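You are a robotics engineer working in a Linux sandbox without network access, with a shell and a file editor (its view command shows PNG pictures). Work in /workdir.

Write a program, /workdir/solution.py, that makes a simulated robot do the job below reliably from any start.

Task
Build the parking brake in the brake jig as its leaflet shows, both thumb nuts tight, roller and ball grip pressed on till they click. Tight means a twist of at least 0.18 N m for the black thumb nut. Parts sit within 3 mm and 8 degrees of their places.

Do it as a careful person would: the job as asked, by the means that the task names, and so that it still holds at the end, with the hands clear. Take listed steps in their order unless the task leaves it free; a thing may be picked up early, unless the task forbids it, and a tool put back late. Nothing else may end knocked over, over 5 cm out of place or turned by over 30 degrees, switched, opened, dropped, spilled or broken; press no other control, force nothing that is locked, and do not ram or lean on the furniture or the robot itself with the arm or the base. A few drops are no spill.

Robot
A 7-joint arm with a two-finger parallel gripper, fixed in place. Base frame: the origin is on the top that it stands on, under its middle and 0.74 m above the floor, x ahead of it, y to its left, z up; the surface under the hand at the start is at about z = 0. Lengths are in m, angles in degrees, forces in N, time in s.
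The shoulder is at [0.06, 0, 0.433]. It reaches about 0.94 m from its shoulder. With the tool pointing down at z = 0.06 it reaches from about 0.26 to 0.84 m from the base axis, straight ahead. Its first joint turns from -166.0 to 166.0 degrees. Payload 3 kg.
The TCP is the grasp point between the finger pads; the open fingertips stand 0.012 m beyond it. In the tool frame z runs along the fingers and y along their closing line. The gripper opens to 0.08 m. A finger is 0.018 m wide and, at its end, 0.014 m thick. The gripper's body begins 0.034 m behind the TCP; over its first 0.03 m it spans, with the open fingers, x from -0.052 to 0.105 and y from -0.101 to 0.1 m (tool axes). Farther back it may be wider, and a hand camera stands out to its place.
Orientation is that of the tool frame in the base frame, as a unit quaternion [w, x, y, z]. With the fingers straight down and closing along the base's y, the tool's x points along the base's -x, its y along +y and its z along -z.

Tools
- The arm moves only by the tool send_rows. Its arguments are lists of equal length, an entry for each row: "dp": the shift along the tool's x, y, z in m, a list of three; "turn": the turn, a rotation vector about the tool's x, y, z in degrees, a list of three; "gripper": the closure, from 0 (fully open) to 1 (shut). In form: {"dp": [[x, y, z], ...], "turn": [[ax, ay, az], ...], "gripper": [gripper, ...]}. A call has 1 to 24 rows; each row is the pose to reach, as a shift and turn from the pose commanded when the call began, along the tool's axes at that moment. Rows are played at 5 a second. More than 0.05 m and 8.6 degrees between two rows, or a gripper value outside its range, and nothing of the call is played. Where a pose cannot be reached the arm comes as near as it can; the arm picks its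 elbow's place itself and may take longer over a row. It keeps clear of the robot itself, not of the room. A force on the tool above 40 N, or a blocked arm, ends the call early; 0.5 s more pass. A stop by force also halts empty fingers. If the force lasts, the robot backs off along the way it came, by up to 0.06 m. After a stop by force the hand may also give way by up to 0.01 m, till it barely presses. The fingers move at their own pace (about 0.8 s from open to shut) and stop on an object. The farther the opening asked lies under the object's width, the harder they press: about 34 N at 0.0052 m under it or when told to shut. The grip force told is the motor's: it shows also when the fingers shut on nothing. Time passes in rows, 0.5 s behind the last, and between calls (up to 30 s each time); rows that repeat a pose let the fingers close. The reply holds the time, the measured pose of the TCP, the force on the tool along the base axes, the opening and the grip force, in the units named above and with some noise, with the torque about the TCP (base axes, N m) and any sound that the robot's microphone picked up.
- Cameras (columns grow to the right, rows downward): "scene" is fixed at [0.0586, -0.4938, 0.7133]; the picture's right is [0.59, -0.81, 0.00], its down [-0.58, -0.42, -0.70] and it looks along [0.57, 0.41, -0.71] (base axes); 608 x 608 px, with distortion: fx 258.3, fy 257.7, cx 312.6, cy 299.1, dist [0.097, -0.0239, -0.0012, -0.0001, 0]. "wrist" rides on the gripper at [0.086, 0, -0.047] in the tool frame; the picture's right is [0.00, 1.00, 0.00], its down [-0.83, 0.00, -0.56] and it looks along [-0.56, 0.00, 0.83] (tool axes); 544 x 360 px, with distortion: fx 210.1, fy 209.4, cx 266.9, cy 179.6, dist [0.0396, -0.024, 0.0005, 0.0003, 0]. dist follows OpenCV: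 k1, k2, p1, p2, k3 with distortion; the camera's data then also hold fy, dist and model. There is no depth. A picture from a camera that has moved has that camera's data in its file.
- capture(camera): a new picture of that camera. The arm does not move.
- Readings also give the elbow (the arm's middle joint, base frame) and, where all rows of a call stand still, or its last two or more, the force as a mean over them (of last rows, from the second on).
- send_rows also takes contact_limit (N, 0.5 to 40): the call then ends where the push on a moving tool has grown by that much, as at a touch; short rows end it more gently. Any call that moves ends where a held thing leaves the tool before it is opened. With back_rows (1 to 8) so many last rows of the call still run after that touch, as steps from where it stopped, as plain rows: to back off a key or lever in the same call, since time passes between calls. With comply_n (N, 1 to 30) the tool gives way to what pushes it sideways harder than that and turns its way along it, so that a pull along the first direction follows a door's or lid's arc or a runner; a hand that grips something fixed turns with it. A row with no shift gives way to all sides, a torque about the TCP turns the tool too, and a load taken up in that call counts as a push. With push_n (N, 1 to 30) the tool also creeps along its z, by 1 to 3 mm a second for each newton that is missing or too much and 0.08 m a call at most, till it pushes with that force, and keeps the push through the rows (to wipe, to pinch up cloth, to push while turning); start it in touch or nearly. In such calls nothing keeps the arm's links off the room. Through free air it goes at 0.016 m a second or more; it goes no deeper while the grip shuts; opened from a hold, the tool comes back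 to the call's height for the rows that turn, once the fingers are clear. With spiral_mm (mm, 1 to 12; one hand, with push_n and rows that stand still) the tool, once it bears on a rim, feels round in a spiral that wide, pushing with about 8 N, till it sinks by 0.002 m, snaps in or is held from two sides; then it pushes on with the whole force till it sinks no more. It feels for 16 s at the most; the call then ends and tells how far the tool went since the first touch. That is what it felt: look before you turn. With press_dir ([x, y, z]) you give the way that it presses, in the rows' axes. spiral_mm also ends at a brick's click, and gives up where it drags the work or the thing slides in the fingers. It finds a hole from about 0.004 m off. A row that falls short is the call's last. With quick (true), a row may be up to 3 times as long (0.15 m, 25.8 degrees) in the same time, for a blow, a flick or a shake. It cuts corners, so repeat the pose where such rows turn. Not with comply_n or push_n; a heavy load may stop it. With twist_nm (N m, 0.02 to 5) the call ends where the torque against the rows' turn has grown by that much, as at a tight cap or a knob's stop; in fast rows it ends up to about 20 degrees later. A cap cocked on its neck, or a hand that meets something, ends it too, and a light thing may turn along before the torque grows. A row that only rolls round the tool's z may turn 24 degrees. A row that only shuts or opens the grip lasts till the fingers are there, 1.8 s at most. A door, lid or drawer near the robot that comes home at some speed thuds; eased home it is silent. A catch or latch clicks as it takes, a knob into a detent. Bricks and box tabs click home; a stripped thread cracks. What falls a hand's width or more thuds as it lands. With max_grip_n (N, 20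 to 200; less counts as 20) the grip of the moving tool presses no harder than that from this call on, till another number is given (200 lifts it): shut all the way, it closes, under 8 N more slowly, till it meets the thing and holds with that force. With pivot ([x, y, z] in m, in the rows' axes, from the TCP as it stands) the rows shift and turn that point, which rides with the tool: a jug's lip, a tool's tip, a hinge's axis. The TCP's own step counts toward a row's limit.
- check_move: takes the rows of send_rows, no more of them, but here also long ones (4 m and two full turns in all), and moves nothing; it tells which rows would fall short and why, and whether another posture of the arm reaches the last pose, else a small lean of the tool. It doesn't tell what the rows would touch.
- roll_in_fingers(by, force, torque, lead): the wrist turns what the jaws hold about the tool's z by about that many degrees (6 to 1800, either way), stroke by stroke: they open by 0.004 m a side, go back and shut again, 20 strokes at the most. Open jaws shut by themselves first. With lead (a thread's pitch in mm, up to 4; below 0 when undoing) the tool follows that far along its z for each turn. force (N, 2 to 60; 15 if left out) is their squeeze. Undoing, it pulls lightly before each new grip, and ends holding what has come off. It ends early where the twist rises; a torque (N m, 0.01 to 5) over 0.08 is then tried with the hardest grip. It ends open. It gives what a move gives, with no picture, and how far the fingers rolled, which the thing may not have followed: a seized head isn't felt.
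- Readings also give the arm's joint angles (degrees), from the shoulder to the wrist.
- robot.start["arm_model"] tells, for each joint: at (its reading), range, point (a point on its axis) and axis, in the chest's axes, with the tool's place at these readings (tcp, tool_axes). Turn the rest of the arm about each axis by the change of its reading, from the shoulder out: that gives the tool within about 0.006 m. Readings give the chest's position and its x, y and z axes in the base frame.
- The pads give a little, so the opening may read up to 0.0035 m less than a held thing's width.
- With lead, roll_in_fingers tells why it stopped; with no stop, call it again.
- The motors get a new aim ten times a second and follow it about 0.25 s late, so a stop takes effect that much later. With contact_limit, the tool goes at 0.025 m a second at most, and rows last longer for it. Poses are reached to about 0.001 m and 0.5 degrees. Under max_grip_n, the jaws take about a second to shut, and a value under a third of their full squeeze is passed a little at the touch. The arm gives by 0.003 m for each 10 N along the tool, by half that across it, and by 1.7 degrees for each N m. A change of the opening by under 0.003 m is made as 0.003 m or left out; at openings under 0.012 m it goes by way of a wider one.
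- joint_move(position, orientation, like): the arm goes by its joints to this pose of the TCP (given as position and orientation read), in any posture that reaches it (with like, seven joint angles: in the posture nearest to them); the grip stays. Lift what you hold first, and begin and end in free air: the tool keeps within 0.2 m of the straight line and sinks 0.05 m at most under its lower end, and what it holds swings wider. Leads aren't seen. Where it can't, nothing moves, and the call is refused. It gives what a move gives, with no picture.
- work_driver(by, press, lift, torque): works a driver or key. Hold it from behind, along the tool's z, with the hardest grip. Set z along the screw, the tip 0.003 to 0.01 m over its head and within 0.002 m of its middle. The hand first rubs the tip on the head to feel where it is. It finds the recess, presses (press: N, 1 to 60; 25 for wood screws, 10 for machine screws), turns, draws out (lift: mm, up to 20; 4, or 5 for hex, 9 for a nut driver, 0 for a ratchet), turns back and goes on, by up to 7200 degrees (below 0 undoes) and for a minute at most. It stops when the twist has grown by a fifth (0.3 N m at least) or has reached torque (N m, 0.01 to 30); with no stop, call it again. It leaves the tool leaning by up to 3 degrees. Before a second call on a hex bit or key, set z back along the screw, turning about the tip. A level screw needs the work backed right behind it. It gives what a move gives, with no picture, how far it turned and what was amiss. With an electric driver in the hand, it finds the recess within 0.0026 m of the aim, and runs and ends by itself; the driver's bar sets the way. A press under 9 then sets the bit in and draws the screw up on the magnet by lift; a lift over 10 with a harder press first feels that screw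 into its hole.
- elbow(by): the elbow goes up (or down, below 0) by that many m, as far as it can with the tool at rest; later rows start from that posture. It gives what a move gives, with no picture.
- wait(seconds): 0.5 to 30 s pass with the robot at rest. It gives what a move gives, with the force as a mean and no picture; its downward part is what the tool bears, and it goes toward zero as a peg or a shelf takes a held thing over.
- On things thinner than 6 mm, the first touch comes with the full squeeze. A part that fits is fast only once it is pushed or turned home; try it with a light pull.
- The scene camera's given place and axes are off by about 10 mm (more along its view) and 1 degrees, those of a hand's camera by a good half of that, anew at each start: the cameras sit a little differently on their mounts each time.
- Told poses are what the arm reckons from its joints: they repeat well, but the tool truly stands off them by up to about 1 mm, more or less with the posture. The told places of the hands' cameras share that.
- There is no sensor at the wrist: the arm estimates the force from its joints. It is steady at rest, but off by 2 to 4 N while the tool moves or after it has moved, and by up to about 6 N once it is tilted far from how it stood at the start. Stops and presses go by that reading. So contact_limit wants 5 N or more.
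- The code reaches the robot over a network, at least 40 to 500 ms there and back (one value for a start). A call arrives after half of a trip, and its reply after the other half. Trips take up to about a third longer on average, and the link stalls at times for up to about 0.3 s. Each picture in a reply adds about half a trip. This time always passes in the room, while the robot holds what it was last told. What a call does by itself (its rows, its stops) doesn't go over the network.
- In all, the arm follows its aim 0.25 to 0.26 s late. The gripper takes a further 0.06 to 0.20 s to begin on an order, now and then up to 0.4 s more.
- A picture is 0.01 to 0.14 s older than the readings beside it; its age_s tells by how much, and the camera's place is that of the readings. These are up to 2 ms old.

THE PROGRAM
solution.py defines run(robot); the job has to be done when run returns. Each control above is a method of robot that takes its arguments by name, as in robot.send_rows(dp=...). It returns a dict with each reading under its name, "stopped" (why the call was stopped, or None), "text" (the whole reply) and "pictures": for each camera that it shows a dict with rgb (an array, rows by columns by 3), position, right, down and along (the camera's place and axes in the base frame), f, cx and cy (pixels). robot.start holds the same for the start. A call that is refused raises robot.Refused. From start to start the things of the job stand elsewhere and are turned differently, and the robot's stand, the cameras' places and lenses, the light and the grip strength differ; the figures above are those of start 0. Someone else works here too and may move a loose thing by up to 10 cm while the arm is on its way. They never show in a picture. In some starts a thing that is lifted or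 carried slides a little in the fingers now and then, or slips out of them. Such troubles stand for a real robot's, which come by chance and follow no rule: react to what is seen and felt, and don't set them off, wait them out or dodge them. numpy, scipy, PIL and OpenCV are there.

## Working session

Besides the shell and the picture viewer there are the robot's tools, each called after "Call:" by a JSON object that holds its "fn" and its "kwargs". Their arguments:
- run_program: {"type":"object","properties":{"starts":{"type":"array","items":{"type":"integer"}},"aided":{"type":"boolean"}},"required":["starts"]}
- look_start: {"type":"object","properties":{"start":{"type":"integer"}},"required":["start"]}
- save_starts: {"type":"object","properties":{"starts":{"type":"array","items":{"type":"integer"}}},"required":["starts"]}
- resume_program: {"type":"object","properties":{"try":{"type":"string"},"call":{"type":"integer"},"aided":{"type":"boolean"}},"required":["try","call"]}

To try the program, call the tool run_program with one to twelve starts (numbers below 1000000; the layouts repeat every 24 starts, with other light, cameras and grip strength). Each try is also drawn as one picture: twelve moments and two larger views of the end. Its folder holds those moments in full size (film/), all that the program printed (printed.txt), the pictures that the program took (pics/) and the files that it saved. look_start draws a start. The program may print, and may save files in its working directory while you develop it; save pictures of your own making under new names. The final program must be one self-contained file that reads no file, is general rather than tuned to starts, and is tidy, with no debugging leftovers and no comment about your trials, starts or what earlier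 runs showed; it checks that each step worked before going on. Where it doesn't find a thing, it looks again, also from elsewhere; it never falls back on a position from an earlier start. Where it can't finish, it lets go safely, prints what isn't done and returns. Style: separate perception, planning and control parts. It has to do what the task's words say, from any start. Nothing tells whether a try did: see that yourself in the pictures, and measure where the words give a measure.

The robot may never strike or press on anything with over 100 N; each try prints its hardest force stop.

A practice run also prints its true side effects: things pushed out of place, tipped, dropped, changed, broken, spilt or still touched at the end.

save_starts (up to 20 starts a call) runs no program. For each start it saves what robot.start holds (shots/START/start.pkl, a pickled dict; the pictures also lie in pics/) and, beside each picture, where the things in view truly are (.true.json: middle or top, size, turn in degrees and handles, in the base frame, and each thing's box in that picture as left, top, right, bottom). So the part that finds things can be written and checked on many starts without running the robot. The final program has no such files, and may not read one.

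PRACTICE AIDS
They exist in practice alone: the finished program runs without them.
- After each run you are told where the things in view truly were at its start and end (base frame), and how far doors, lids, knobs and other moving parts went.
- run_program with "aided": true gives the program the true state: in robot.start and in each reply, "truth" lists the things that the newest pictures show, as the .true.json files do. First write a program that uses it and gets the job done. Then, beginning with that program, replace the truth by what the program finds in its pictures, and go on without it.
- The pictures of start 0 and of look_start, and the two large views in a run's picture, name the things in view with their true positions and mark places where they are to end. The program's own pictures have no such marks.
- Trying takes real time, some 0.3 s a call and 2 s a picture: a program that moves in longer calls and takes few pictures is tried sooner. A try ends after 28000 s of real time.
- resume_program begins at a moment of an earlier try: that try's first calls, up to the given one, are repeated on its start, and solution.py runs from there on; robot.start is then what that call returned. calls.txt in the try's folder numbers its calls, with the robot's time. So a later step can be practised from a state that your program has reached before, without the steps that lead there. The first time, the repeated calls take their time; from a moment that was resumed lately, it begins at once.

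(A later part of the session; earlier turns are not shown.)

```bash
cd /workdir && cat src/f1_eyes.py src/f2_hands.py src/g_job.py
```

```text
# ======================================================================================================================
# Control: moving about and looking
# ======================================================================================================================

class Station:
    """The robot at its bench: it moves about safely and keeps the world up to date from its pictures."""
    BENCH = (-0.52, 0.47), (-0.4, 0.32)
    CLOSE = (0.18, 0.21, 0.25), (30, 40, 20, 5)
    SURE, DOUBTFUL = 0.38, 0.17

    def __init__(self, robot):
        self.arm, self.pilot, self.world = Arm(robot), Pilot(robot.start), World()
        self.bench, self.mounting, self.spots = None, np.eye(4), None
        self.held, self.held_at = None, None

    def room(self, *without, floor=0.0):
        return Room(self.world.shapes(without + (self.held,)), floor)

    def go(self, joints, room=None):
        """Takes the arm to a posture; tells whether there was a free way."""
        arm, room, load = self.arm, room or self.room(), self.held and (self.held.body, self.held_at)
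        for longest in (0.9, 0.3):
            way = self.pilot.route(room, arm.joints, joints, arm.gap, load)
            try:
                for goal in way or ():
                    count = int(np.ceil(max(self.pilot.travel(arm.joints, goal) / longest, 1)))
                    for posture in np.linspace(arm.joints, goal, count + 1)[1:]:
                        arm.swing(self.pilot.kinematics.tool(posture), posture)
                return way is not None
            except Refusal:
                self.back_off()
        return False

    def back_off(self):
        """Takes the hand up a little, and towards the middle of the arm's reach."""
        outward = self.arm.aim[:3, 3] * (1, 1, 0)
        for step in (0.03 * EZ, np.clip(0.5 - np.linalg.norm(outward), -0.04, 0.04) * unit(outward)):
            self.arm.line(shifted(self.arm.aim, step), 4 * MM, contact_limit=12)

    def view(self):
        self.arm.rest()
        picture = self.arm.picture()
        if self.bench is None:
            self.bench = bench_colour(picture['rgb'])
        view = View(picture, self.bench, self.mounting)
        view.hand = fingers(view.tool, self.arm.gap)
        return view

    def look(self, target, distances, leans, count=1, earlier=(), subject=None, side=None):
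        """Up to count views of the target, from directions well apart or else from the side given. Where there is
        a subject, it has to show."""
        room, views = self.room(floor=0.06), []
        joints, eyes, costs = self.pilot.viewpoints(room, target, distances, leans, self.arm.gap)
        room = self.room(floor=np.clip(self.arm.aim[2, 3] - 0.03, 0, 0.06))
        if side is not None:
            costs += 40 * (1 - unit(eyes - target) @ side)
        points = target[None] if subject is None else apply(subject.pose, subject.kind.inside[:20])
        for body, frame in self.world.shapes([subject] + (self.world.parts if subject is None else [])):
            for k, eye in enumerate(eyes):
                local = apply(inverse(frame), points), apply(inverse(frame), eye)
                if (subject or body in (STAND, FIXTURES, LEAFLET)) and body.may_block(*local):
                    costs[k] += 5 * body.blocks(*local).mean()
        for _ in range(count + 5):
            if len(views) == count or not np.any(costs < np.inf):
                break
            alike = sum(np.maximum(0, 1 - np.linalg.norm(unit(eyes - target) - unit(view.eye - target), axis=1) / 0.9)
                        for view in [*earlier, *views])
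            best = np.argmin(costs + 0.5 * self.pilot.travel(joints, self.arm.joints) + 10 * alike)
            costs[best] = np.inf
            if self.go(joints[best], room):
                views.append(self.view())
        return views

    def find_jig(self):
        """Finds the jig from high above, then measures it and the hand camera's seat from closer by."""
        world = self.world
        for bearing in (13, -25, 50, -60, 90):
            views = self.look(turn(EZ, bearing) @ (0.43, 0, 0), (0.52,), (0, 8, -8))
            score, frame = find_flat(world.jig.kind, views, (), flat_pose(0, 0, 0, bearing), (0.15, 0.75), (-0.5, 0.5),
                                     (-180, 180), 25000) if views else (0, None)
            if score > 0.45:
                break
        else:
            raise Trouble('the jig was not found')
        world.jig.pose = frame
        world.leaflet.pose = frame @ flat_pose(-0.04, 0.17, 0)
        views += self.look(frame[:3, 3], (0.24, 0.3), (30, 40, 20), 4)
        views += self.look(frame[:3, 3], (0.22, 0.28), (10, 0), 2, views)
        world.jig.pose, self.mounting = calibrate(views, frame, self.mounting, (8, 6, 4, 3, 2, 2, 1.5, 1, 1, 1))
        return views

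    def survey(self):
        """Views that cover the whole bench round the jig."""
        stops = [(x, y) for y, xs in ((0.13, (-0.36, -0.18, 0, 0.18, 0.36)), (-0.03, (0.36, 0.18, -0.18, -0.36)),
                                      (-0.19, (-0.3, -0.1, 0.1, 0.3))) for x in xs]
        return [view for x, y in stops
                for view in self.look(apply(self.world.jig.pose, (x, y, 0.01)), (0.28, 0.33), (10, 25, 0, 35))]

    def take_stock(self):
        """Finds the jig, the leaflet, the boards and the parts."""
        world = self.world
        views = self.find_jig()[1:] + self.survey()
        near = [view for view in views if np.linalg.norm(view.eye - world.jig.centre) < 0.45]
        world.jig.pose, self.mounting = calibrate(near, world.jig.pose, self.mounting, (2, 1.5, 1, 1, 1))
        for view in views:
            view.pose = view.told @ self.mounting
        self.find_flat(world.leaflet, views, world.jig.pose, (-0.2, 0.12), (0.15, 0.36), (-15, 15))
        for board, xs in zip(world.boards, ((-0.38, -0.15), (0.15, 0.34))):
            self.find_flat(board, views, world.jig.pose, xs, (-0.2, 0.15), (-45, 45))
        self.spots = bare_bench(views, world.jig.pose)
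        for part in world.parts:
            self.find(part, views, world.jig.pose, *self.BENCH)

    def find_flat(self, thing, views, frame, xs, ys, yaws):
        known = self.world.shapes([thing])
        score, found = find_flat(thing.kind, views, known, frame, xs, ys, yaws, 1200)
        if score > 0.35:
            thing.pose = Fit([(thing.body, found)], views, known, FLAT_SLACK).pose

    def close_ups(self, point, views):
        """So many more views of the point that three show it from close by."""
        around = point + 0.02 * np.array([EX, -EX, EY, -EY])
        close = [view for view in views if np.linalg.norm(view.eye - point) < 0.215 and view.sees(around).all()]
        return self.look(point, *self.CLOSE, max(1, 3 - len(close)), close)

    def find(self, part, views, frame, xs, ys):
        """Seeks a part in a region of the frame's plane, adding close views of the likely places to those given."""
        part.pose, known = None, self.world.shapes([part])
        seeds = [seed for _, seed in find_seeds(part.kind, views, known, frame, xs, ys, 3)]
        if part.name == 'collar' and self.world.boards[1].pose is not None:
            seeds += [point_on(self.world.boards[1], -67.5, y, 23) for y in (-33, -89)]
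        guesses, best = [PoseSearch(part.kind, views, known, seed).best() for seed in seeds], None
        for guess in sorted(filter(None, guesses), key=lambda sighting: -sighting.score)[:3]:
            if guess.score > (0.5 * best.score if best else 0.03) and not (best and best.score > self.SURE):
                centre = apply(guess.pose, part.body.centre)
                views += self.close_ups(centre, views)
                sighting = PoseSearch(part.kind, views, known, centre).best(guess.pose)
                best = max(filter(None, (best, sighting)), key=lambda sighting: sighting.score, default=None)
        return self.accept(part, best)

    def accept(self, part, sighting):
        if sighting is None or sighting.score < self.DOUBTFUL:
            return False
        part.pose = max(sighting.pose @ np.array(part.kind.flips), key=lambda frame: frame[2, 2])
        return True

    def find_again(self, part, near=None):
        """Seeks a part that is not where it was: round that place first, then all over the bench."""
        part.pose = None
        if near is not None:
            views = self.look(near * (1, 1, 0), (0.27, 0.32), (20, 30, 10), 4)
            for board in self.world.boards:
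                if board.pose is not None and np.linalg.norm(board.centre - near) < 0.2:
                    self.find_flat(board, views, board.pose, (-0.12, 0.12), (-0.12, 0.12), (-35, 35))
            if self.find(part, views, flat_pose(*near[:2], 0), (-0.17, 0.17), (-0.17, 0.17)):
                return
        self.find(part, self.survey() + self.look(self.world.jig.centre, (0.26,), (25, 10), 3), self.world.jig.pose, *self.BENCH)

    def inspect(self, part):
        """Looks closely at a loose part and what lies round it, and seeks what has gone."""
        for _ in range(3):
            if part.pose is None:
                break
            views, centre = self.look(part.centre, *self.CLOSE, 3, subject=part), part.centre
            gone = [other for other in self.world.loose() if other is not part
                    and np.linalg.norm(other.centre - centre) < 0.18 and has_gone(other, views, self.world.shapes([other]))]
            there = self.accept(part, PoseSearch(part.kind, views, self.world.shapes([part] + gone), centre).confirm(part.pose))
            if there and part.name == 'roller':
                self.tell_ends(part, views)
            for other in gone + ([] if there else [part]):
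                self.find_again(other, other.centre)
            if there:
                return
        raise Trouble(f'the {part.name} was not found')

    def tell_ends(self, roller, views):
        """Turns the roller's pose round if its bore opens at what was taken for its top."""
        known = self.world.shapes([roller])
        for end, side in enumerate((-roller.pose[:3, 2], roller.pose[:3, 2])):
            if side[2] > -0.3 and bore_signs(roller.pose, views, known)[end] is None:
                views += self.look(roller.centre, (0.19, 0.22), (55, 45, 20), subject=roller, side=side)
        foot, top = (0.12 if sign is None else sign for sign in bore_signs(roller.pose, views, known))
        if top > foot:
            roller.pose = roller.pose @ nudged(np.eye(4), np.r_[0, 0, 0, np.pi * EX], ROLLER.centre)

    def follow(self, views, others, disturbed=False):
        """Notes from views of the jig where the built parts sit; gives the last view's motion (see register)."""
        motions = [register(view, self.world.assembly(), others) for view in views]
        follow_assembly(self.world, views, others, disturbed)
        return motions[-1]


# ======================================================================================================================
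# Control: handling parts
# ======================================================================================================================

class Handler:
    """Takes parts, and puts them aside or on their seats."""
    TOUCH, FIRM, HOVER = 7, 12, 3 * MM
    PECKS = np.array([(0, 0), (1.1, 0), (-1.1, 0), (0, 1), (0, -1), (2.2, 0), (-2.2, 0), (1.2, 1.2), (-1.2, -1.2),
                      (1.2, -1.2), (-1.2, 1.2)]) * MM

    def __init__(self, station):
        self.station, self.arm, self.world = station, station.arm, station.world
        self.planner = Planner(station.pilot)
        self.width, self.askew = 0.0, False

    def holds(self):
        return self.arm.gap > self.width - 4.5 * MM

    def feel_to(self, tool, slow=0.015):
        """Moves the tool there, the last stretch slowly, unless it touches something; tells how far it stayed off."""
        distance = apart(self.arm.aim, tool)[0]
        far = distance > slow + 3 * MM
        if not (far and self.arm.line(blend(tool, self.arm.aim, slow / distance), 4 * MM, contact_limit=self.TOUCH + 2)):
            self.arm.line(tool, 1.5 * MM, contact_limit=self.TOUCH)
        return apart(self.arm.tool, tool)[0]

    def go_in(self, way, tool):
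        """Goes back along a way out, to the tool pose; tells how far it stayed off."""
        for stop in way[::-1]:
            if apart(self.arm.aim, stop)[0] > 5 * MM and self.arm.line(stop, 4 * MM, contact_limit=self.TOUCH + 2):
                return apart(self.arm.tool, tool)[0]
        return self.feel_to(tool)

    def go_out(self, way):
        for stop in way:
            if self.arm.line(stop, 4 * MM, contact_limit=20):
                raise Trouble('the hand caught on something')

    def sight(self, part):
        """The motion from where a part was seen to where the arm has to reach for it."""
        view, others = self.station.view(), self.world.shapes([part])
        seen = Fit([(part.body, part.pose)], [view], others, (3 * MM, 3 * MM, 0.2 * MM, 0.002, 0.002, 0.05), play=0.01 * MM)
        if seen.shown > 0.3 and (seen.share < 0.2 or np.linalg.norm(apply(seen.motion, part.centre) - part.centre) > 4 * MM):
            raise Trouble(f'the {part.name} has moved')
        part.pose = seen.pose
        return seen.motion, self.arm.tool[:3, 3] - view.tool[:3, 3]

    def take(self, part, seat=None):
        """Picks a loose part up, in a grip that suits its seat if there is one."""
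        station, arm = self.station, self.arm
        station.inspect(part)
        level = angle_between(part.pose[:3, 2], EZ) < 0.5
        reach, self.width = self.planner.taking(self.world, part, seat if level or not part.kind.round else None, arm.joints)
        if reach is None:
            raise Trouble(f'the hand has no room to take the {part.name}')
        self.planner.failures.append(reach.tool)
        held_at = inverse(reach.tool) @ part.pose
        arm.set_gap(reach.gap)
        if not station.go(reach.joints):
            raise Trouble(f'there is no free way to the {part.name}')
        motion, offset = self.sight(part)
        tool, *way = shifted(motion @ np.array([reach.tool] + reach.way), offset)
        if self.go_in(way, tool) > 2.5 * MM:
            self.go_out(way)
            raise Trouble(f'the fingers met something beside the {part.name}')
        arm.set_gap(0)
        if not self.holds() or arm.gap > self.width + 4 * MM:
            arm.set_gap(reach.gap)
            self.go_out(way)
            raise Trouble(f'the grip on the {part.name} missed')
        station.held, self.askew = part, part.kind.round and not level
        station.held_at = shifted(held_at, apply(inverse(arm.tool), tool[:3, 3]) * (1, 0, 1))
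        self.go_out(way)
        self.see_held(station.view())
        self.planner.failures.pop()

    def see_held(self, view):
        """Finds how the part lies in the fingers now; gives its pose."""
        station = self.station
        if not self.holds():
            raise Trouble(f'the {station.held.name} slipped out of the fingers')
        seen, swung = seen_in_hand(station.held.kind, view, station.held_at)
        station.held_at = inverse(view.tool) @ seen.pose
        self.askew |= swung and station.held.kind.round
        return seen.pose

    def let_go(self, reach):
        station, part = self.station, self.station.held
        self.arm.ease()
        part.pose = self.arm.tool @ station.held_at
        self.arm.set_gap(min(self.width + self.planner.LET_GO, self.arm.FULL_GAP))
        station.held = None
        self.leave(reach)

    def leave(self, reach):
        self.go_out(shifted(reach.way, self.arm.aim[:3, 3] - reach.tool[:3, 3]))

    def put_aside(self):
        """Puts the held part down on the bare bench, as nearly upright as can be."""
        station, part = self.station, self.station.held
        reach = self.planner.parking(station.room(), part, station.held_at, self.width, station.spots, self.arm.joints)
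        if reach is None or not station.go(reach.joints):
            raise Trouble(f'there is no place to put the {part.name} down')
        before = station.held_at
        self.see_held(station.view())
        sag = np.subtract(*(apply(reach.tool @ held_at, part.body.corners)[:, 2].min() for held_at in (before, station.held_at)))
        if self.go_in(reach.way, shifted(reach.tool, (sag - 2 * MM) * EZ)) > 8 * MM:
            self.go_out(reach.way)
            station.spots = station.spots[np.linalg.norm((station.spots - reach.tool[:3, 3])[:, :2], axis=1) > 0.06]
            raise Trouble(f'something lies where the {part.name} was to be put down')
        self.let_go(reach)

    def line_up(self, seat):
        """Brings the held part just over its pins, by eye. Gives the tool's pose for the part to be seated, or None if
        the part sits askew in the fingers."""
        station, part = self.station, self.station.held
        for _ in range(4):
            view = station.view()
            held = self.see_held(view)
            if self.askew:
                return None
            goal = part.kind.likeness_near(station.follow([view], [(part.body, held)]) @ seat.pose, held)
            seated = shifted(goal @ inverse(station.held_at), self.arm.tool[:3, 3] - view.tool[:3, 3])
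            hover = shifted(seated, (seat.entry + self.HOVER) * EZ)
            distance, angle = apart(self.arm.aim, hover)
            if distance < 2 * MM and angle < 1:
                break
            self.arm.line(hover, 2 * MM, contact_limit=self.TOUCH)
        return seated

    def slide_on(self, seated, enough=2 * MM):
        """Lowers the held part till the tool is nearly there. Where it lands on a pin or a rim, it lifts and tries
        close by."""
        arm, along = self.arm, unit(seated[:3, 0] * (1, 1, 0))
        level, goals, limit = np.inf, [seated], self.TOUCH
        while goals:
            goal, lifted = goals.pop(0), shifted(arm.aim, 2 * MM * EZ * (level < np.inf))
            arm.rows([lifted, shifted(goal, (lifted[2, 3] - goal[2, 3]) * EZ)])
            arm.line(shifted(goal, -2 * MM * EZ), 1.5 * MM, contact_limit=limit)
            left, limit = arm.tool[2, 3] - seated[2, 3], self.FIRM
            if left < enough:
                return True
            if left < level - 3 * MM:
                level, goals = left, [shifted(goal, x * along + y * np.cross(EZ, along)) for x, y in self.PECKS]
        return False

    def put_on(self, seat):
        """Puts the held part on its seat; tells whether the grip allowed that."""
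        station, part = self.station, self.station.held
        reach, short = self.planner.seating(station.room(), part, seat, station.held_at, self.width)
        if self.askew or reach is None or not station.go(reach.joints):
            return False
        seated = self.line_up(seat)
        if seated is None:
            return False
        if not self.slide_on(shifted(seated, short * EZ)):
            self.askew = True
            self.go_out([shifted(self.arm.aim, (reach.way[-1][2, 3] - self.arm.aim[2, 3]) * EZ)])
            raise Trouble(f'the {part.name} did not slide onto its seat')
        self.let_go(reach)
        return True


# ======================================================================================================================
# The job
# ======================================================================================================================

class Job:
    """Clears the jig and goes through the leaflet's steps, checking each one and trying again where it failed."""
    TRIES = 5

    def __init__(self, robot):
        self.station = Station(robot)
        self.handler, self.arm, self.world = Handler(self.station), self.station.arm, self.station.world

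    def persist(self, step, *arguments):
        """Repeats a step until it tells that it is done."""
        for _ in range(self.TRIES):
            try:
                if step(*arguments):
                    return
            except Trouble as trouble:
                print(f'Trying again: {trouble}.')
                self.recover()
        raise Trouble('too many tries failed')

    def recover(self):
        """Gets the hand clear after a trouble, and seeks a part that was dropped."""
        station, where = self.station, self.arm.tool
        dropped = station.held if station.held and not self.handler.holds() else None
        if where[2, 3] < 0.13:
            self.arm.line(shifted(self.arm.aim, 0.03 * EZ), 4 * MM, contact_limit=15)
        if dropped:
            station.held = None
            station.find_again(dropped, where[:3, 3])

    def move_aside(self, part):
        if self.station.held is None:
            self.handler.take(next(iter(self.world.lying_on(part)), part))
        moved = self.station.held
        self.handler.put_aside()
        return moved is part

    def next_part(self, name):
        """The part of this name that is easiest to get at."""
        parts = [part for part in self.world.parts if part.name == name and part not in self.world.assembly()]
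        if self.station.held in parts:
            return self.station.held
        for part in parts:
            if all(other.pose is None for other in parts):
                self.station.find_again(part)
        return min(parts, key=lambda part: np.inf if part.pose is None else len(self.world.lying_on(part))
                   + abs(np.linalg.norm(part.centre[:2]) - 0.5))

    def build_in(self, seat):
        """One go at bringing a part to its seat; tells whether it sits there now."""
        station, handler, part = self.station, self.handler, self.next_part(seat.name)
        if part.pose is None:
            raise Trouble(f'the {part.name} was not found')
        in_the_way = [other for other in self.world.on_jig() + self.world.lying_on(part) if other is not part]
        if station.held not in (None, part) or (in_the_way and station.held is None):
            self.persist(self.move_aside, station.held or in_the_way[0])
            return self.build_in(seat)
        if station.held is None:
            handler.take(part, seat)
        if not handler.put_on(seat):
            handler.put_aside()
            return False
        return self.check(part, seat)

    def check(self, part, seat):
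        """Looks whether the part sits on its seat, and notes just where."""
        station, views = self.station, [self.station.view()]
        views += station.look(part.centre, (0.17, 0.2), (40, 30, 50), 1 if part.kind.round else 2, views, part)
        station.follow(views, [(part.body, part.pose)], disturbed=True)
        known, goal = self.world.shapes([part]), part.kind.likeness_near(seat.pose, part.pose)
        seen = Sighting(part.kind, goal, views, known)
        if seen.worth < 0.2 or apart(seen.pose, goal)[0] > 2 * MM or angle_between(seen.pose[:3, 2], goal[:3, 2]) > 6:
            raise Trouble(f'the {part.name} does not sit on its seat')
        seat.part, part.pose = part, seat.pose
        if not part.kind.round:
            part.pose = seen_in_place(part.body, seat.pose, views, known, 1 * MM)
        return True

    def do(self):
        self.station.take_stock()
        for seat in self.world.seats:
            self.persist(self.build_in, seat)
```

```bash
cd /workdir && ls dev && cat dev/mk.sh dev/trace.py dev/e7.py dev/e8.py dev/res.py dev/lib.py dev/p1.py; cat dev/o1.txt | tail -150; ls runs
```

```text
_all.py
ba.py
ba1.pkl
ba1.py
ba1_keep.pkl
ba2.py
ba2b.py
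ba3.py
ba_014_start5.pkl
ba_015_start12.pkl
boards.pkl
cal.pkl
e1.py
e2.py
e3.py
e4.py
e5.py
e6.py
e7.py
e8.py
fake.py
fit0.py
jig.pkl
jig2.pkl
jig3.pkl
lib.py
lib0.py
m1.py
m2.py
m3.py
m4.py
m5.py
m6.py
m7.py
mk.sh
o1.txt
o2.txt
old_kinematics.txt
p1.py
p2.py
r1.sh
res.py
s1.py
s2.py
s3.py
s4.py
s5.py
s6.py
s7.py
s8.py
stats.pkl
t1.py
t10.py
t11.py
t12.py
t13.py
t14.py
t15.py
t16.py
t17.py
t18.py
t19.py
t2.py
t20.py
t21.py
t22.py
t23.py
t24.py
t25.py
t26.py
t27.py
t28.py
t29.py
t3.py
t30.py
t31.py
t32.py
t4.py
t5.py
t6.py
t7.py
t8.py
t9.py
trace.py
util.py
v
w24.pkl
w25.pkl
w26.pkl
w27.pkl
w28.pkl
w29.pkl
w30.pkl
w31.pkl
w32.pkl
w33.pkl
w34.pkl
w35.pkl
w36.pkl
w37.pkl
w38.pkl
w39.pkl
w40.pkl
w41.pkl
w42.pkl
w43.pkl
w44.pkl
w45.pkl
w46.pkl
w47.pkl
w48.pkl
w49.pkl
w50.pkl
w51.pkl
w52.pkl
w53.pkl
w54.pkl
w55.pkl
w56.pkl
w57.pkl
w58.pkl
w59.pkl
w63.pkl
w65.pkl
w67.pkl
w71.pkl
w74.pkl
w75.pkl
w79.pkl
w82.pkl
#!/bin/bash
# mk.sh main.py : build solution.py from src + a dev main
cd /workdir; cat src/*.py "$@" > solution.py; python3 -c "import ast;ast.parse(open('solution.py').read())"


# ---------------------------------------------------------------- dev tracing
import pickle, time, base64, zlib
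np.set_printoptions(suppress=True, linewidth=200, precision=2)
TN={'mount':'studded brake mount','bush':'flanged bronze bush','lever':'long blue brake lever','shoe arm':'silver shoe arm','link':'orange toggle link','collar':'white nylon collar','cover':'grey brake cover','thumb nut':'black thumb nut','roller':'fluted shoe roller','ball grip':'red ball grip','first board':'first brake kitting board','second board':'second brake kitting board','leaflet':'brake leaflet'}
import builtins
_TF=open('trace.txt','w'); BRIEF=[]
def print(*a):
    builtins.print(*a,file=_TF,flush=True); t=' '.join(map(str,a))
    if any(k in t for k in ('Trying again','Traceback','END','Not done','Done','NO GRIP','MISSED','!!')): builtins.print(t[:1500])
class Spy:
    def __init__(s, robot, n=0):
        s.r, s.n, s.start, s.Refused, s.truth, s.loud = robot, n, robot.start, robot.Refused, {}, False
    def __getattr__(s, name):
        def call(**a):
            s.n += 1
            try: r = getattr(s.r, name)(**a)
            except s.Refused as e:
                print(f"!! #{s.n} refused {name} {e} from {LOG['calls'][-1]['r'].get('joint angles')} to {np.round(a.get('like',0))}"); raise
            LOG['calls'].append(dict(n=s.n,name=name,a=a,r={k:v for k,v in r.items() if k not in ('pictures','truth')}))
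            if name == 'capture': s.truth = r.get('truth') or []
            elif r.get('stopped') or s.loud or name == 'roll_in_fingers' or 'spiral_mm' in a or 'sound' in r['text']:
                extra = ' / '.join(l for l in r['text'].split('\n') if l.split(':')[0] not in ('time','position','orientation','force','moment','finger_gap','gripper_force','joint angles','elbow','chest position','chest axes','truth'))
                print(f"    #{s.n} {name} {({k:v for k,v in a.items() if k not in ('dp','turn','gripper','position','orientation','like','press_dir')})} p{np.array(r['position'])*1000} F{np.array(r['force'])} M{np.array(r['moment'])} gap{r['finger_gap']*1000:.1f} {extra.replace('the force on the tool changed by as much as was asked; the commanded pose now lies on the row','touch').replace("joints allow a turn about the tool's z of",'turn')[:400]}")
            return r
        return call
def fmt(T): return f"{T[:3,3]*1000} rv{turn_vector(T[:3,:3]).round(1)}"
def state_of(job):
    S=job.station; w=job.world; things=[w.jig,w.leaflet]+w.boards+w.parts
    return dict(poses=[t.pose for t in things],seats=[w.parts.index(s.part) if s.part else None for s in w.seats],aim=job.arm.aim,askew=job.handler.askew,bench=S.bench,mounting=S.mounting,spots=S.spots,held=w.parts.index(S.held) if S.held else None,held_at=S.held_at,width=job.handler.width,closure=job.arm.closure)
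def restore(job,d):
    S=job.station; w=job.world
    for t,p in zip([w.jig,w.leaflet]+w.boards+w.parts,d['poses']): t.pose=p
    for s,k in zip(w.seats,d['seats']): s.part=None if k is None else w.parts[k]
    job.arm.aim,job.handler.askew=d['aim'],d['askew']
    S.bench,S.mounting,S.spots,S.held_at,job.handler.width,job.arm.closure=d['bench'],d['mounting'],d['spots'],d['held_at'],d['width'],d['closure']
    S.held=None if d['held'] is None else w.parts[d['held']]
LOG=dict(views=[],states={},calls=[])
def traced(robot, n=0):
    spy=Spy(robot,n); job=Job(spy); S=job.station; tags=[]; g=globals()
    def wrap(obj,name,note=None,after=None,save=False):
        f=getattr(obj,name)
        def w(*a,**k):
            label=f"{name} {' '.join(getattr(x,'name','') for x in a if hasattr(x,'name'))}"
            if save: LOG['states'][spy.n]=state_of(job)
            if note: print(f"{'  '*min(len(tags),1)}#{spy.n} t{S.arm.reading['time']:.0f} cpu{time.process_time():.0f} {label}")
            tags.append(label)
            try: r=f(*a,**k)
            finally: tags.pop()
            if after: after(r,*a)
            return r
        setattr(obj,name,w)
    def terr(part):
        ts=[t for t in spy.truth if t['name']==TN[part.name]]
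        if not ts or part.pose is None: return ''
        t=min(ts,key=lambda t:np.linalg.norm(part.centre-t['centre'])); return f"err{(part.centre-t['centre'])*1000} tilt {angle_between(part.pose[:3,2],EZ):.0f}/{t['tilt']}"
    def on_view(v): LOG['views'].append(dict(n=spy.n,tags=list(tags),gap=S.arm.gap,tool=S.arm.tool,truth=spy.truth,state={k:x for k,x in state_of(job).items() if k!='spots'}))
    wrap(S,'view',after=on_view)
    wrap(S,'accept',after=lambda r,p,s: print(f"    {'saw' if r else 'MISSED'} {p.name} score {s.score if s else 0:.2f}/{s.merit if s else 0:.2f} {'' if not r else (apply(inverse(job.world.jig.pose),p.centre)*1000).round()} {terr(p)}"))
    for n_ in ('take_stock','find_again'): wrap(S,n_,True)
    wrap(S,'inspect'); wrap(S,'tell_ends')
    wrap(job,'build_in',True,save=True); wrap(job,'recover',True)
    wrap(job,'check',after=lambda r,p,s: print(f"    built {p.name} {fmt(inverse(p.kind.likeness_near(s.pose,p.pose))@p.pose)} {terr(p)}"))
    H=job.handler
    wrap(H,'take',True,save=True); wrap(H,'put_aside',True,save=True); wrap(H,'put_on',True,save=True)
    wrap(H,'line_up'); wrap(H,'slide_on',after=lambda r,T,*a: print(f"    slide_on {r} off {(S.arm.tool[:3,3]-T[:3,3])*1000} F{S.arm.force}"))
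    wrap(H.planner,'taking',after=lambda r,*a: print(f"    grip lean {lean_of(r[0].tool):.0f} ways {len(r[0].way)} w {r[1]*1000:.1f} cost {r[0].cost:.1f} q{r[0].joints.round()}" if r[0] else '    NO GRIP'))
    f0=g['seen_in_hand']
    def sih(kind,view,held_at):
        r,sw=f0(kind,view,held_at); d=inverse(view.tool)@r.pose; c=kind.body.centre
        print(f"    #{spy.n} in hand share {r.share:.2f} {'SWUNG ' if sw else ''}moved {(apply(d,c)-apply(held_at,c))*1000} rv{turn_vector(d[:3,:3]@held_at[:3,:3].T).round(1)} gap {S.arm.gap*1000:.1f}"); return r,sw
    g['seen_in_hand']=sih
    def on_follow(r,*a):
        J=job.world.jig.pose; offs=' '.join(f"{s.name[:5]}{(inverse(s.pose)@s.part.pose)[:2,3]*1000}{yaw_of(inverse(s.pose)@s.part.pose):.1f}" for s in job.world.seats if s.part and s.name in ('mount','lever','shoe arm'))
        print(f"      view off {(apply(r,J[:3,3])-J[:3,3])*1000} rv{turn_vector(r[:3,:3])} {offs}")
    wrap(S,'follow',after=on_follow)
    wrap(H,'sight',after=lambda r,p: print(f"    sight {(apply(r[0],p.centre)-p.centre)*1000} {terr(p)}"))
    fs=g['Sighting']
    class Sg(fs):
        def __init__(s,kind,frame,*a,**k):
            super().__init__(kind,frame,*a,**k)
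            if tags and tags[-1].startswith('check'): print(f"      check worth {s.worth:.2f} {fmt(inverse(frame)@s.pose)}")
    g['Sighting']=Sg
    return job,spy
def finish():
    pickle.dump(LOG,open('log.pkl','wb')); print('!! cpu',round(time.process_time()))
def run(robot):
    job,spy=traced(robot)
    try:
        job.station.take_stock()
        for seat in job.world.seats:
            if seat.name=='thumb nut': break
            job.persist(job.build_in,seat)
        LOG['states'][spy.n]=state_of(job); print('END',spy.n)
    except Exception:
        import traceback; print(traceback.format_exc()[-1500:])
    finish()
def run(robot):
    job,spy=traced(robot,CALL); restore(job,STATE); S,H,arm=job.station,job.handler,job.arm
    def tell(*ks):
        S.view(); print('   ',[(t['name'][-8:],t['centre'],t['yaw'],t['tilt']) for t in spy.truth if any(k in t['name'] for k in ks)])
    def bring(seat):
        spy.loud=False; part=job.next_part(seat.name)
        for _ in range(5):
            H.take(part,seat)
            reach,short=H.planner.seating(S.room(),part,seat,S.held_at,H.width)
            if reach and not H.askew and S.go(reach.joints): break
            H.put_aside()
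        seated=H.line_up(seat); spy.loud=True; print('seated',fmt(seated),'q',arm.joints)
        return part,reach,seated
    try:
        for seat in job.world.seats[11:]:
            part,reach,seated=bring(seat)
            H.slide_on(seated,seat.entry-2.5*MM); tell('roller','ball')
            for limit in (12,18,25,35):
                arm.line(shifted(seated,-14*MM*EZ),1*MM,contact_limit=limit); print('PRESS',limit,(arm.tool[:3,3]-seated[:3,3])*1000,arm.reading.get('sound')); tell('roller','ball')
                H.see_held(S.view())
            H.let_go(reach); part.pose=seat.pose; seat.part=part; tell('roller','ball')
        seat=job.world.seats[10]; part,reach,seated=bring(seat)
        H.slide_on(seated,9.2*MM); tell('nut','mount','cover')
        for _ in range(5):
            left=arm.tool[2,3]-seated[2,3]
            r=arm.roll(by=float(np.clip(left/1.25/MM*360+200,200,1800)),lead=1.25 if left>0 else 0,torque=0.2,force=25); print('ROLL',r,(arm.tool[:3,3]-seated[:3,3])*1000,arm.joints); tell('nut','mount','cover')
            if r: break
        for tq in (0.2,0.3,0.4,0.6,1.0,2.0):
            r=arm.roll(by=90,torque=tq,force=60); print('ROLL',tq,r,(arm.tool[:3,3]-seated[:3,3])*1000); tell('nut','mount','cover')
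        print('END',spy.n)
    except Exception:
        import traceback; print(traceback.format_exc()[-1500:])
    finish()
"""res.py TRY CALL main.py : solution.py that goes on from a saved state"""
import sys,pickle,base64,zlib,glob,subprocess
t,n,main=sys.argv[1:4]; G=pickle.load(open(f'/workdir/runs/{t}/log.pkl','rb')); st=G['states'][int(n)]
blob=base64.b64encode(zlib.compress(pickle.dumps(st))).decode()
open('/tmp/state.py','w').write(f'\nSTATE=pickle.loads(zlib.decompress(base64.b64decode("{blob}")))\nCALL={n}\n')
subprocess.run(['/workdir/dev/mk.sh','dev/trace.py','/tmp/state.py',main])
import sys,glob,pickle,time,os
sys.path[:0]=['/workdir/dev']
from util import *
_src=''.join(open(f).read() for f in sorted(glob.glob('/workdir/src/*.py')))
open('/workdir/dev/_all.py','w').write(_src)
from _all import *
np.set_printoptions(suppress=True,linewidth=170,precision=2)
def survey(s): return pickle.load(open(glob.glob(f'/workdir/runs/0[01][09]_start{s}/log.pkl')[0],'rb'))
def show(T): return f"{np.round(T[:3,3]*1000,2)} rv {np.round(turn_vector(T[:3,:3]),2)}"
COL=dict(bench=(70,100,140),wood=(200,170,110),green=(0,130,0),blue=(0,0,255),red=(255,0,0),orange=(255,130,0),black=(0,0,0),grey=(255,255,255))
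def classmap(v):
    L=np.stack([v.likeness(m) for m in COL]+[np.full(v.rgb.shape[:2],.3)],2)
    return (L/L.sum(2,keepdims=True))**2@np.array(list(COL.values())+[(255,0,255)])/((L/L.sum(2,keepdims=True))**2).sum(2,keepdims=True)
def draw(v,items,scale=4,margin=8,gain=1.5,crop=None,size=None,others=()):
    U=[]
    for body,T in items:
        idx=body.outline(apply(inverse(T),v.eye),T[2,:3],3000)[0]; P=apply(T,body.edge_points[idx]); U.append(v.project(P)[0][v.sees(P,others)])
    U=np.vstack(U)
    if crop: x0,y0,x1,y1=crop
    elif not len(U): x0,y0,x1,y1=0,0,*v.rgb.shape[1::-1]
    else: x0,y0=np.maximum(U.min(0)-margin,0).astype(int); x1,y1=np.minimum(U.max(0)+margin,v.rgb.shape[1::-1]).astype(int)
    if size: scale=size/max(x1-x0,y1-y0)
    im=cv2.resize(bright(v.rgb[y0:y1,x0:x1],gain),None,fx=scale,fy=scale,interpolation=cv2.INTER_CUBIC); w=2 if scale>2.5 else 1
    for u in U:
        x,y=np.round((u-[x0,y0]+.5)*scale-.5-(w-1)/2).astype(int); im[max(y,0):max(y+w,0),max(x,0):max(x+w,0)]=(255,255,0)
    return im
def ray(v,u):
    K=np.array([[v.focal[0],0,v.centre[0]],[0,v.focal[1],v.centre[1]],[0,0,1]])
    x=cv2.undistortPoints(np.array([[u]],float),K,v.distortion)[0,0]
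    return v.eye,v.pose[:3,:3]@unit([x[0],x[1],1])
def tri(obs):
    A=np.zeros((3,3));b=np.zeros(3)
    for v,u in obs:
        o,d=ray(v,u); M=np.eye(3)-np.outer(d,d); A+=M; b+=M@o
    return np.linalg.solve(A,b)
def onplane(v,u,J,axis,val):
    o,d=ray(v,u); o=apply(inverse(J),o); d=d@J[:3,:3]; return (o+d*(val/1000-o[axis])/d[axis])*1000
def fit_dims(make,dims,groups,free,reaches=(2,1.5,1,1,1),dsig=1.5):
    """groups: [T,views,slack(,others)] one pose each"""
    d0=dict(dims); dims=dict(dims); nf=len(free); n=nf+6*len(groups); acc=np.zeros(n)
    L=np.diag(1/np.r_[[dsig]*nf,np.concatenate([g[2] for g in groups])]**2)
    for reach in reaches:
        so=make(dims); body=Body(so,surface_step=.05); D=[]
        for k in free:
            s2=make({**dims,k:dims[k]+0.02}); disp=np.zeros_like(body.edge_points)
            for j,(a,b) in enumerate(zip(so,s2)):
                sel=body.edge_solid==j
                if not sel.any() or (a.corners.shape==b.corners.shape and np.allclose(a.corners,b.corners,atol=1e-9)): continue
                N=body.edge_normals[sel]; P=body.edge_points[sel]; off=np.zeros((len(P),2))
                for f in (0,1):
                    pl=b.planes[(N[:,f]@b.planes[:,:3].T).argmax(1)]; off[:,f]=-((P*pl[:,:3]).sum(1)+pl[:,3])
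                    pl=a.planes[(N[:,f]@a.planes[:,:3].T).argmax(1)]; off[:,f]+=((P*pl[:,:3]).sum(1)+pl[:,3])
                disp[sel]=np.einsum('nij,nj->ni',np.linalg.pinv(N),off)/0.02
            D.append(disp)
        D=np.stack(D,1); from scipy.spatial import cKDTree; tree=cKDTree(body.edge_points); H=L.copy(); b=-L@acc
        for j,g in enumerate(groups):
            T=g[0]
            for v in g[1]:
                o=Outline(v,body,T,g[3] if len(g)>3 else (),2000)
                if not len(o.points): continue
                P,A,d,w,_=o.match(T,reach); J=np.zeros((len(P),n)); J[:,:nf]=np.einsum('nfi,ni->nf',D[tree.query(o.points)[1]],A@T[:3,:3])
                J[:,nf+6*j:nf+6*j+6]=motion_rates(P,A,T[:3,3]); H+=J.T@(J*w[:,None]); b+=J.T@(w*d)
        st=np.linalg.solve(H,b); acc+=st
        for k,x in zip(free,st): dims[k]+=x
        for j,g in enumerate(groups): g[0]=nudged(g[0],st[nf+6*j:nf+6*j+6],g[0][:3,3])
    print({k:round(float(dims[k]),2) for k in free})
    return dims,Body(make(dims),surface_step=.05)
TN={'mount':'studded brake mount','bush':'flanged bronze bush','lever':'long blue brake lever','shoe arm':'silver shoe arm','link':'orange toggle link','collar':'white nylon collar','cover':'grey brake cover','thumb nut':'black thumb nut','roller':'fluted shoe roller','ball grip':'red ball grip','first board':'first brake kitting board','second board':'second brake kitting board','leaflet':'brake leaflet'}
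def truth_of(L):
    d={}
    for l in L:
        for t in l['truth'] or []: d[t['name'],tuple(np.round(t['centre'],2))]=t
    return list(d.values())
def err(kind,T,truth):
    c=apply(T,kind.body.centre); ts=[t for t in truth if t['name']==TN[kind.name]]
    if not ts: return 999,0,0
    t=min(ts,key=lambda t:np.linalg.norm(c-t['centre'])); tilt=angle_between(T[:3,2],EZ)
    return np.linalg.norm(c-t['centre'])*1000,tilt,t['tilt']
def survey2(s):
    J,X,b,n,L=pickle.load(open(sorted(glob.glob(f'/workdir/runs/*_start{s}/log.pkl'))[-1],'rb'))
    vs=[View(l['pic'],b,X) for l in L]
    for v in vs: v.hand=fingers(v.told@inverse(CAMERA),.08)
    return J,vs,n,L

def fit_pose(body,frame,views,others=(),**o): return Fit([(body,frame)],views,others,**o).pose
def agreement(body,frame,views,others=()):
    f=Fit([(body,frame)],views,others,reaches=()); return f.share,f.shown
import json
def load_try(d):
    d=glob.glob(f'/workdir/runs/{d}*')[0]; G=pickle.load(open(d+'/log.pkl','rb')); G['dir']=d; return G
def view_of(G,m):
    if isinstance(m,int): m=next(x for x in G['views'] if x['n']==m)
    f=sorted(glob.glob(G['dir']+'/pics/*_wrist.png'),key=lambda f:int(f.split('/')[-1].split('_')[0]))[[x['n'] for x in G['views']].index(m['n'])-len(G['views'])][:-4]; p=json.load(open(f+'.json')); p['rgb']=cv2.imread(f+'.png')[...,::-1].copy()
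    v=View(p,m['state']['bench'],m['state']['mounting'] if m['n']>30 else G['views'][-1]['state']['mounting']); v.hand=fingers(v.tool,m['gap']); v.meta=m; return v
def world_from(st):
    w=World()
    for t,p in zip([w.jig,w.leaflet]+w.boards+w.parts,st['poses']): t.pose=p[0] if isinstance(p,tuple) else p
    for seat,k in zip(w.seats,st.get('seats',())): seat.part=None if k is None else w.parts[k]
    return w
"""offline planner test on detected worlds"""
from lib import *
def world_of(s):
    J,W=pickle.load(open(f'/workdir/dev/w{s}.pkl','rb')); w=World(); w.jig.pose=J
    for n,T in W:
        t=next(t for t in [w.leaflet]+w.boards+w.parts if t.kind.name==n and t.pose is None)
        t.pose=max(T@np.array(t.kind.flips),key=lambda F:F[2,2]) if t in w.parts else T
    return w
if __name__=='__main__':
  t0=time.time(); PL=None
  for s in map(int,sys.argv[1:]):
    w=world_of(s); st=pickle.load(open(f'/workdir/shots/{s%24}/start.pkl','rb')); pilot=Pilot(st)
    PL=PL or Planner(pilot); PL.pilot=pilot; q=np.array(st['joint angles']); t0=time.time(); msg=f'{s}({s%24}):'
    g=np.stack(np.meshgrid(np.arange(-.45,.45,.02),np.arange(-.33,-.13,.02)),-1).reshape(-1,2); spots=apply(w.jig.pose,np.c_[g,0*g[:,0]]); spots[:,2]=0
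    def move(p,seat):
        global msg
        for k in range(4):
            r,wd=PL.taking(w,p,seat,q)
            if r is None: msg+=f' {p.kind.name}:NOGRIP'; return False
            H=inverse(r.tool)@p.pose; room=Room(w.shapes([p])); tag=f'{lean_of(r.tool):.0f}'+(f'w{len(r.way)}' if len(r.way)>1 else '')
            r2,short=PL.seating(room,p,seat,H,wd) if seat else (None,0)
            if r2: msg+=f' {p.kind.name[:4]}[{tag}>{lean_of(r2.tool):.0f}{"s%d"%(short*1000) if short else ""} c{r.cost:.1f}]'; return True
            r2=PL.parking(room,p,H,wd,spots,r.joints)
            if r2 is None: msg+=f' {p.kind.name}:NOPARK'; return False
            p.pose=r2.tool@H; msg+=f' {p.kind.name[:4]}({tag}>P{lean_of(r2.tool):.0f} t{angle_between(p.pose[:3,2],EZ):.0f})'
            if angle_between(p.pose[:3,2],EZ)<22:
                p.pose=pose(p.pose[:3,3]*(1,1,0),align(p.pose[:3,2],EZ)@p.pose[:3,:3])
            if not seat: return True
    for p in w.loose():
        c=apply(inverse(w.jig.pose),apply(p.pose,p.body.corners))
        if np.any((abs(c[:,0])<.1)&(abs(c[:,1])<.088)) and p.kind.name!='mount': move(p,None)
    msg+=' |'
    for seat in w.seats:
        p=next((p for p in w.parts if p.kind.name==seat.name and p not in w.assembly()))
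        if p.pose is not None: move(p,seat)
        p.pose,seat.part=seat.pose,p
    print(msg,f't{time.time()-t0:.0f}',flush=True)
24(0): bush(0>P0 t0) roll(30>P60 t0) thum(0>P0 t0) | moun[0>0 c1.0] bush[0>0 c0.3] bush[0>0 c0.5] leve[5>0 c0.4] shoe(0>P0 t0) shoe arm:NOPARK link(30>P20 t10) link[10>10 c2.1] coll[10>10 c2.7] coll[10>10s4 c1.9] cove[24>20s4 c9.3] thum[0>0 c0.3] thum[0>0 c1.0] roll[10>10 c2.0] ball(25>P60 t0) ball[0>0 c0.1] t50
25(1): roll(15>P0 t90) | moun[0>0 c1.0] bush[0>0 c0.2] bush[0>0 c0.5] leve[5>0 c0.3] shoe[11>0 c1.1] link(40w2>P25 t15) link[0>0 c1.8] coll[10>10 c2.5] coll[10>10 c1.6] cove(50>P25 t25) cove[5>20 c2.5] thum[0>0 c0.7] thum[0>0 c0.4] roll(50>P40 t0) roll[10>10 c1.4] ball(17>P25 t65) ball(25>P40 t0) ball[0>0 c0.2] t54
26(2): leve(0>P0 t0) bush(0>P0 t0) bush(0>P0 t0) thum(0>P0 t0) | moun[3>10 c3.1] bush[0>0 c0.4] bush[0>0 c1.2] leve[0>0 c0.5] shoe arm:NOGRIP link[0>0 c1.5] coll[0>0 c0.3] coll[0>0 c1.4] cove[4>0 c0.8] thum[0>0 c0.3] thumb nut:NOGRIP roll(51>P40 t0) roll[0>0 c0.4] ball(30>P60 t0) ball[0>0 c0.2] t76
27(3): ball(52>P28 t2) bush(0>P0 t0) bush(0>P0 t0) | moun[0>0 c1.0] bush[0>0 c0.2] bush[0>0 c0.2] leve[10>0 c0.5] shoe(52>P28 t2) shoe[0>0 c0.7] link[0>0 c1.4] coll[0>0 c0.3] coll[0>0 c1.2] cove[4>0 c0.7] thum[0>0 c0.2] thum(10>P10 t0) thum[0>0 c0.1] roll(19>P62 t8) roll[0>0 c0.2] ball[0>0 c0.1] t70
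28(4): thum(0>P0 t0) shoe(10>P0 t0) | moun[9>0 c0.8] bush[0>0 c0.3] bush[0>0 c0.3] leve[0>0 c3.3] shoe[0>0 c1.1] link(40w2>P25 t15) link[0>0 c1.8] coll[10>10 c2.5] coll[10>10 c1.6] cover:NOGRIP thum[0>0 c2.7] thum[0>0 c0.4] roller:NOGRIP ball(23>P60 t0) ball[0>0 c0.2] t133
29(5): bush(20>P20 t0) shoe(20>P20 t0) | moun[15w2>0 c1.2] bush(0>P0 t0) bush(0>P0 t0) bush(0>P0 t0) bush(0>P0 t0) bush[0>0 c1.9] lever:NOPARK shoe arm:NOPARK link[0>0 c2.6] coll[10>10 c1.5] coll[10>10 c2.9] cove[6>0 c1.8] thum(30>P30 t0) thum[0>0 c1.5] thum(20>P20 t0) thum[0>0 c0.9] roll(48>P40 t0) roll[10>10 c1.7] ball(31>P50 t0) ball[0>0 c0.7] t64
30(6): bush(0>P0 t0) roll(0>P0 t90) | moun[10>10 c2.8] bush[0>0 c0.7] bush[0>0 c0.5] lever:NOGRIP shoe[0>0 c0.6] link[0>0 c1.2] coll[0>0 c0.2] coll[10>10 c2.1] cove[0>0 c0.7] thum(10>P10 t0) thum[0>0 c0.2] thum[0>0 c0.2] roll(50>P40 t0) roll[0>0 c0.3] ball(31>P50 t0) ball[0>0 c0.2] t82
31(7): roll(49>P40 t0) shoe(0>P0 t0) | moun[0>0 c1.0] bush[10>10 c1.2] bush[0>0 c0.3] leve[0>0 c0.3] shoe[0>0 c1.4] link(10>P10 t0) link[0>0 c1.6] coll(30>P28 t2) coll[0>0 c0.4] coll[10>10 c1.9] cove[4>0 c3.0] thum(19>P28 t52) thum[52>0 c3.6] thum[0>0 c0.3] roll[0>0 c1.1] ball(10>P0 t70) ball(40>P28 t2) ball[0>0 c0.2] t50
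32(8): roll(29>P60 t0) thum(10>P10 t0) shoe(8>P10 t0) | moun[0>0 c0.9] bush(30>P30 t0) bush[0>0 c0.2] bush[0>0 c0.9] leve[0>0 c0.8] shoe[0>0 c0.8] link[0>0 c1.3] coll[0>0 c0.3] coll[0>0 c0.7] cove[9>0 c0.8] thum[0>0 c0.2] thum[0>0 c0.2] roll[0>0 c0.2] ball(4>P25 t95) ball(5>P25 t75) ball(20>P60 t0) ball[0>0 c0.1] t61
33(9): bush(0>P0 t0) thum(0>P0 t0) shoe(0>P0 t0) | moun[0>0 c1.0] bush[0>0 c0.3] bush[0>0 c0.8] leve[5>0 c0.4] shoe[0>0 c1.1] link(30>P20 t10) link[0>0 c1.6] coll(30>P28 t2) coll[0>0 c0.4] coll[10>10 c4.0] cove(50>P40 t10) cove[0>0 c0.9] thum[0>0 c0.2] thum[0>0 c0.4] roll(15>P0 t90) roll(50>P40 t0) roll[0>0 c1.1] ball(37>P50 t0) ball[0>0 c0.2] t66
34(10): bush(0>P0 t0) thum(0>P0 t0) shoe(17>P20 t0) | moun[10w2>0 c1.5] bush[0>0 c0.3] bush[5>0 c0.6] leve[0>0 c0.5] shoe arm:NOPARK link(40w2>P25 t15) link[10>10 c2.1] coll[20w3>20 c6.0] coll[10>10s2 c2.6] cove[23>20s4 c9.5] thum[0>0 c2.4] thum[0>0 c0.7] roll(49>P40 t0) roll[10>10 c2.0] ball grip:NOGRIP t67
37(13): ball(18>P25 t85) bush(0>P0 t0) thum(0>P0 t0) | moun[0>0 c3.0] bush[20>20 c4.6] bush[0>0 c0.5] leve[5>0 c0.3] shoe[0>0 c0.7] link[0>0 c1.4] coll[0>0 c0.3] collar:NOPARK cove[5>0 c1.0] thum[0>0 c0.2] thum[0>0 c0.2] roll(0>P0 t90) roll(50>P40 t0) roll[0>0 c0.3] ball(29>P60 t0) ball[0>0 c0.1] t69
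38(14): thum(0>P0 t0) | moun[0>0 c0.9] bush[0>0 c0.3] bush:NOGRIP leve[0>0 c0.4] shoe[0>0 c2.9] link[0>0 c1.4] coll[0>0 c0.3] coll[0>0 c1.2] cove[0>0 c0.7] thum[0>0 c0.3] thum[0>0 c0.2] roll(18>P20 t90) roll(50>P40 t0) roll[0>0 c0.3] ball(11>P0 t70) ball(40>P28 t2) ball[0>0 c0.2] t69
39(15): ball(24>P25 t75) bush(0>P0 t0) roll(51>P40 t0) thum(0>P0 t0) | moun[0>0 c0.9] bush[0>0 c0.4] bush[34>0 c1.0] leve[0>0 c0.3] shoe[0>0 c3.1] link:NOGRIP coll(50w2>P25 t25) coll[15>10 c1.7] coll[10>10 c2.9] cover:NOGRIP thum[0>0 c0.1] thum[0>0 c0.3] roll[0>0 c1.2] ball(55>P20 t0) ball[0>0 c0.2] t84
40(16): ball(32>P50 t0) bush(0>P0 t0) | moun[0>0 c1.0] bush[0>0 c0.5] bush(0>P0 t0) bush(0>P0 t0) bush[0>0 c1.0] leve[1>0 c0.6] shoe[6>10 c1.8] link(30>P20 t10) link[10>10 c2.3] coll(30>P28 t2) coll[0>0 c0.7] coll[10>10 c3.4] cove(33>P20 t14) cove[0>0 c1.8] thum[0>0 c1.2] thumb nut:NOPARK roller:NOGRIP ball[0>0 c0.3] t254
41(17): thum(10>P10 t0) thum(0>P0 t0) shoe(18>P0 t0) | moun[0>0 c0.9] bush[0>0 c0.2] bush[0>0 c0.3] leve[19>10 c2.2] shoe[0>0 c1.0] link(30>P0 t30) link(20>P10 t0) link[0>0 c1.7] coll[10>10 c2.6] coll[10>10 c1.9] cove[24>20s2 c6.8] thum[0>0 c0.2] thum[0>0 c0.4] roll(30>P60 t0) roll[10>10 c1.4] ball(43>P40 t0) ball[0>0 c0.1] t47
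42(18): leve(9>P0 t0) bush(0>P0 t0) thum(0>P0 t0) | moun[0>0 c0.9] bush[0>0 c0.2] bush[0>0 c0.3] leve[0>0 c0.5] shoe[5>0 c1.3] link[0>0 c1.4] coll[0>0 c0.3] coll[0>0 c0.9] cove[4>0 c1.4] thum[0>0 c0.3] thum[0>0 c0.2] roll(11>P20 t80) roll(24>P60 t0) roll[0>0 c0.3] ball(31>P50 t0) ball[0>0 c0.2] t72
43(19): thum(0>P0 t0) | moun[0>0 c0.8] bush[10>10 c1.2] bush[0>0 c0.5] leve[23>15s2 c12.6] shoe[5>0 c0.6] link[0>0 c1.3] coll[0>0 c0.2] coll[0>0 c1.2] cove[5>0 c0.7] thum[0>0 c0.2] thum[0>0 c0.1] roll(51>P40 t0) roll[0>0 c0.2] ball grip:NOGRIP t69
44(20): shoe(10>P10 t0) | moun[10>10 c6.6] bush[0>0 c0.3] bush[0>0 c0.5] leve[2>0 c0.9] shoe arm:NOPARK link(30w2>P20 t10) link[10>10 c2.1] coll[20>20 c3.6] coll[10>10 c1.8] cove[24>20s2 c7.8] thumb nut:NOGRIP thum[0>0 c1.2] roll(3>P0 t90) roll(50>P40 t0) roll[10>10 c1.9] ball(15>P0 t80) ball(50>P28 t2) ball[0>0 c0.1] t83
45(21): bush(12>P10 t0) | moun[0>0 c0.9] bush[0>0 c0.3] bush[0>0 c0.3] leve[7>0 c0.4] shoe[0>0 c2.5] link[0>0 c1.3] coll[0>0 c0.3] coll[20>20 c6.0] cove[5>0 c0.8] thum[0>0 c0.2] thum[0>0 c0.2] roll(2>P0 t90) roll(50>P40 t0) roll[0>0 c0.4] ball(14>P20 t70) ball(40>P28 t2) ball[0>0 c0.2] t95
46(22): bush(0>P0 t0) bush(0>P0 t0) thum(0>P0 t0) | moun[0>0 c1.8] bush[0>0 c0.2] bush[0>0 c0.5] leve[0>0 c0.4] shoe[0>0 c0.7] link[0>0 c1.3] coll[0>0 c0.3] coll[10>10 c2.1] cove[7>0 c1.1] thum[0>0 c0.2] thum[0>0 c0.2] roll(1>P0 t90) roll(50>P40 t0) roll[0>0 c0.3] ball(2>P25 t75) ball(25>P50 t0) ball[0>0 c0.2] t89
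47(23): ball(51>P28 t2) roll(31>P60 t0) shoe(10>P0 t0) | mount:NOGRIP bush[0>0 c0.7] bush(1>P50 t0) bush[0>0 c0.3] leve[0>0 c0.5] shoe[0>0 c0.8] link[0>0 c1.4] coll[0>0 c0.3] coll[0>0 c0.7] cove[5>0 c0.7] thum[0>0 c0.2] thum[0>0 c0.2] roll[0>0 c0.3] ball[0>0 c0.2] t100
002_start1
004_start1
005_start1
006_start6
007_start8
008_start14
009_start24
009_start25
009_start26
009_start27
009_start28
009_start29
009_start30
009_start31
009_start32
009_start33
009_start34
009_start35
010_start36
010_start37
010_start38
010_start39
010_start40
010_start41
010_start42
010_start43
010_start44
010_start45
010_start46
010_start47
011_start48
011_start49
011_start50
011_start51
011_start52
011_start53
011_start54
011_start55
011_start56
011_start57
011_start58
011_start59
012_start57
013_start57
013_start63
013_start65
013_start67
013_start71
013_start74
013_start75
013_start79
013_start82
014_start12
014_start5
015_start12
015_start13
016_start12
016_start13
017_start12
018_start12
```

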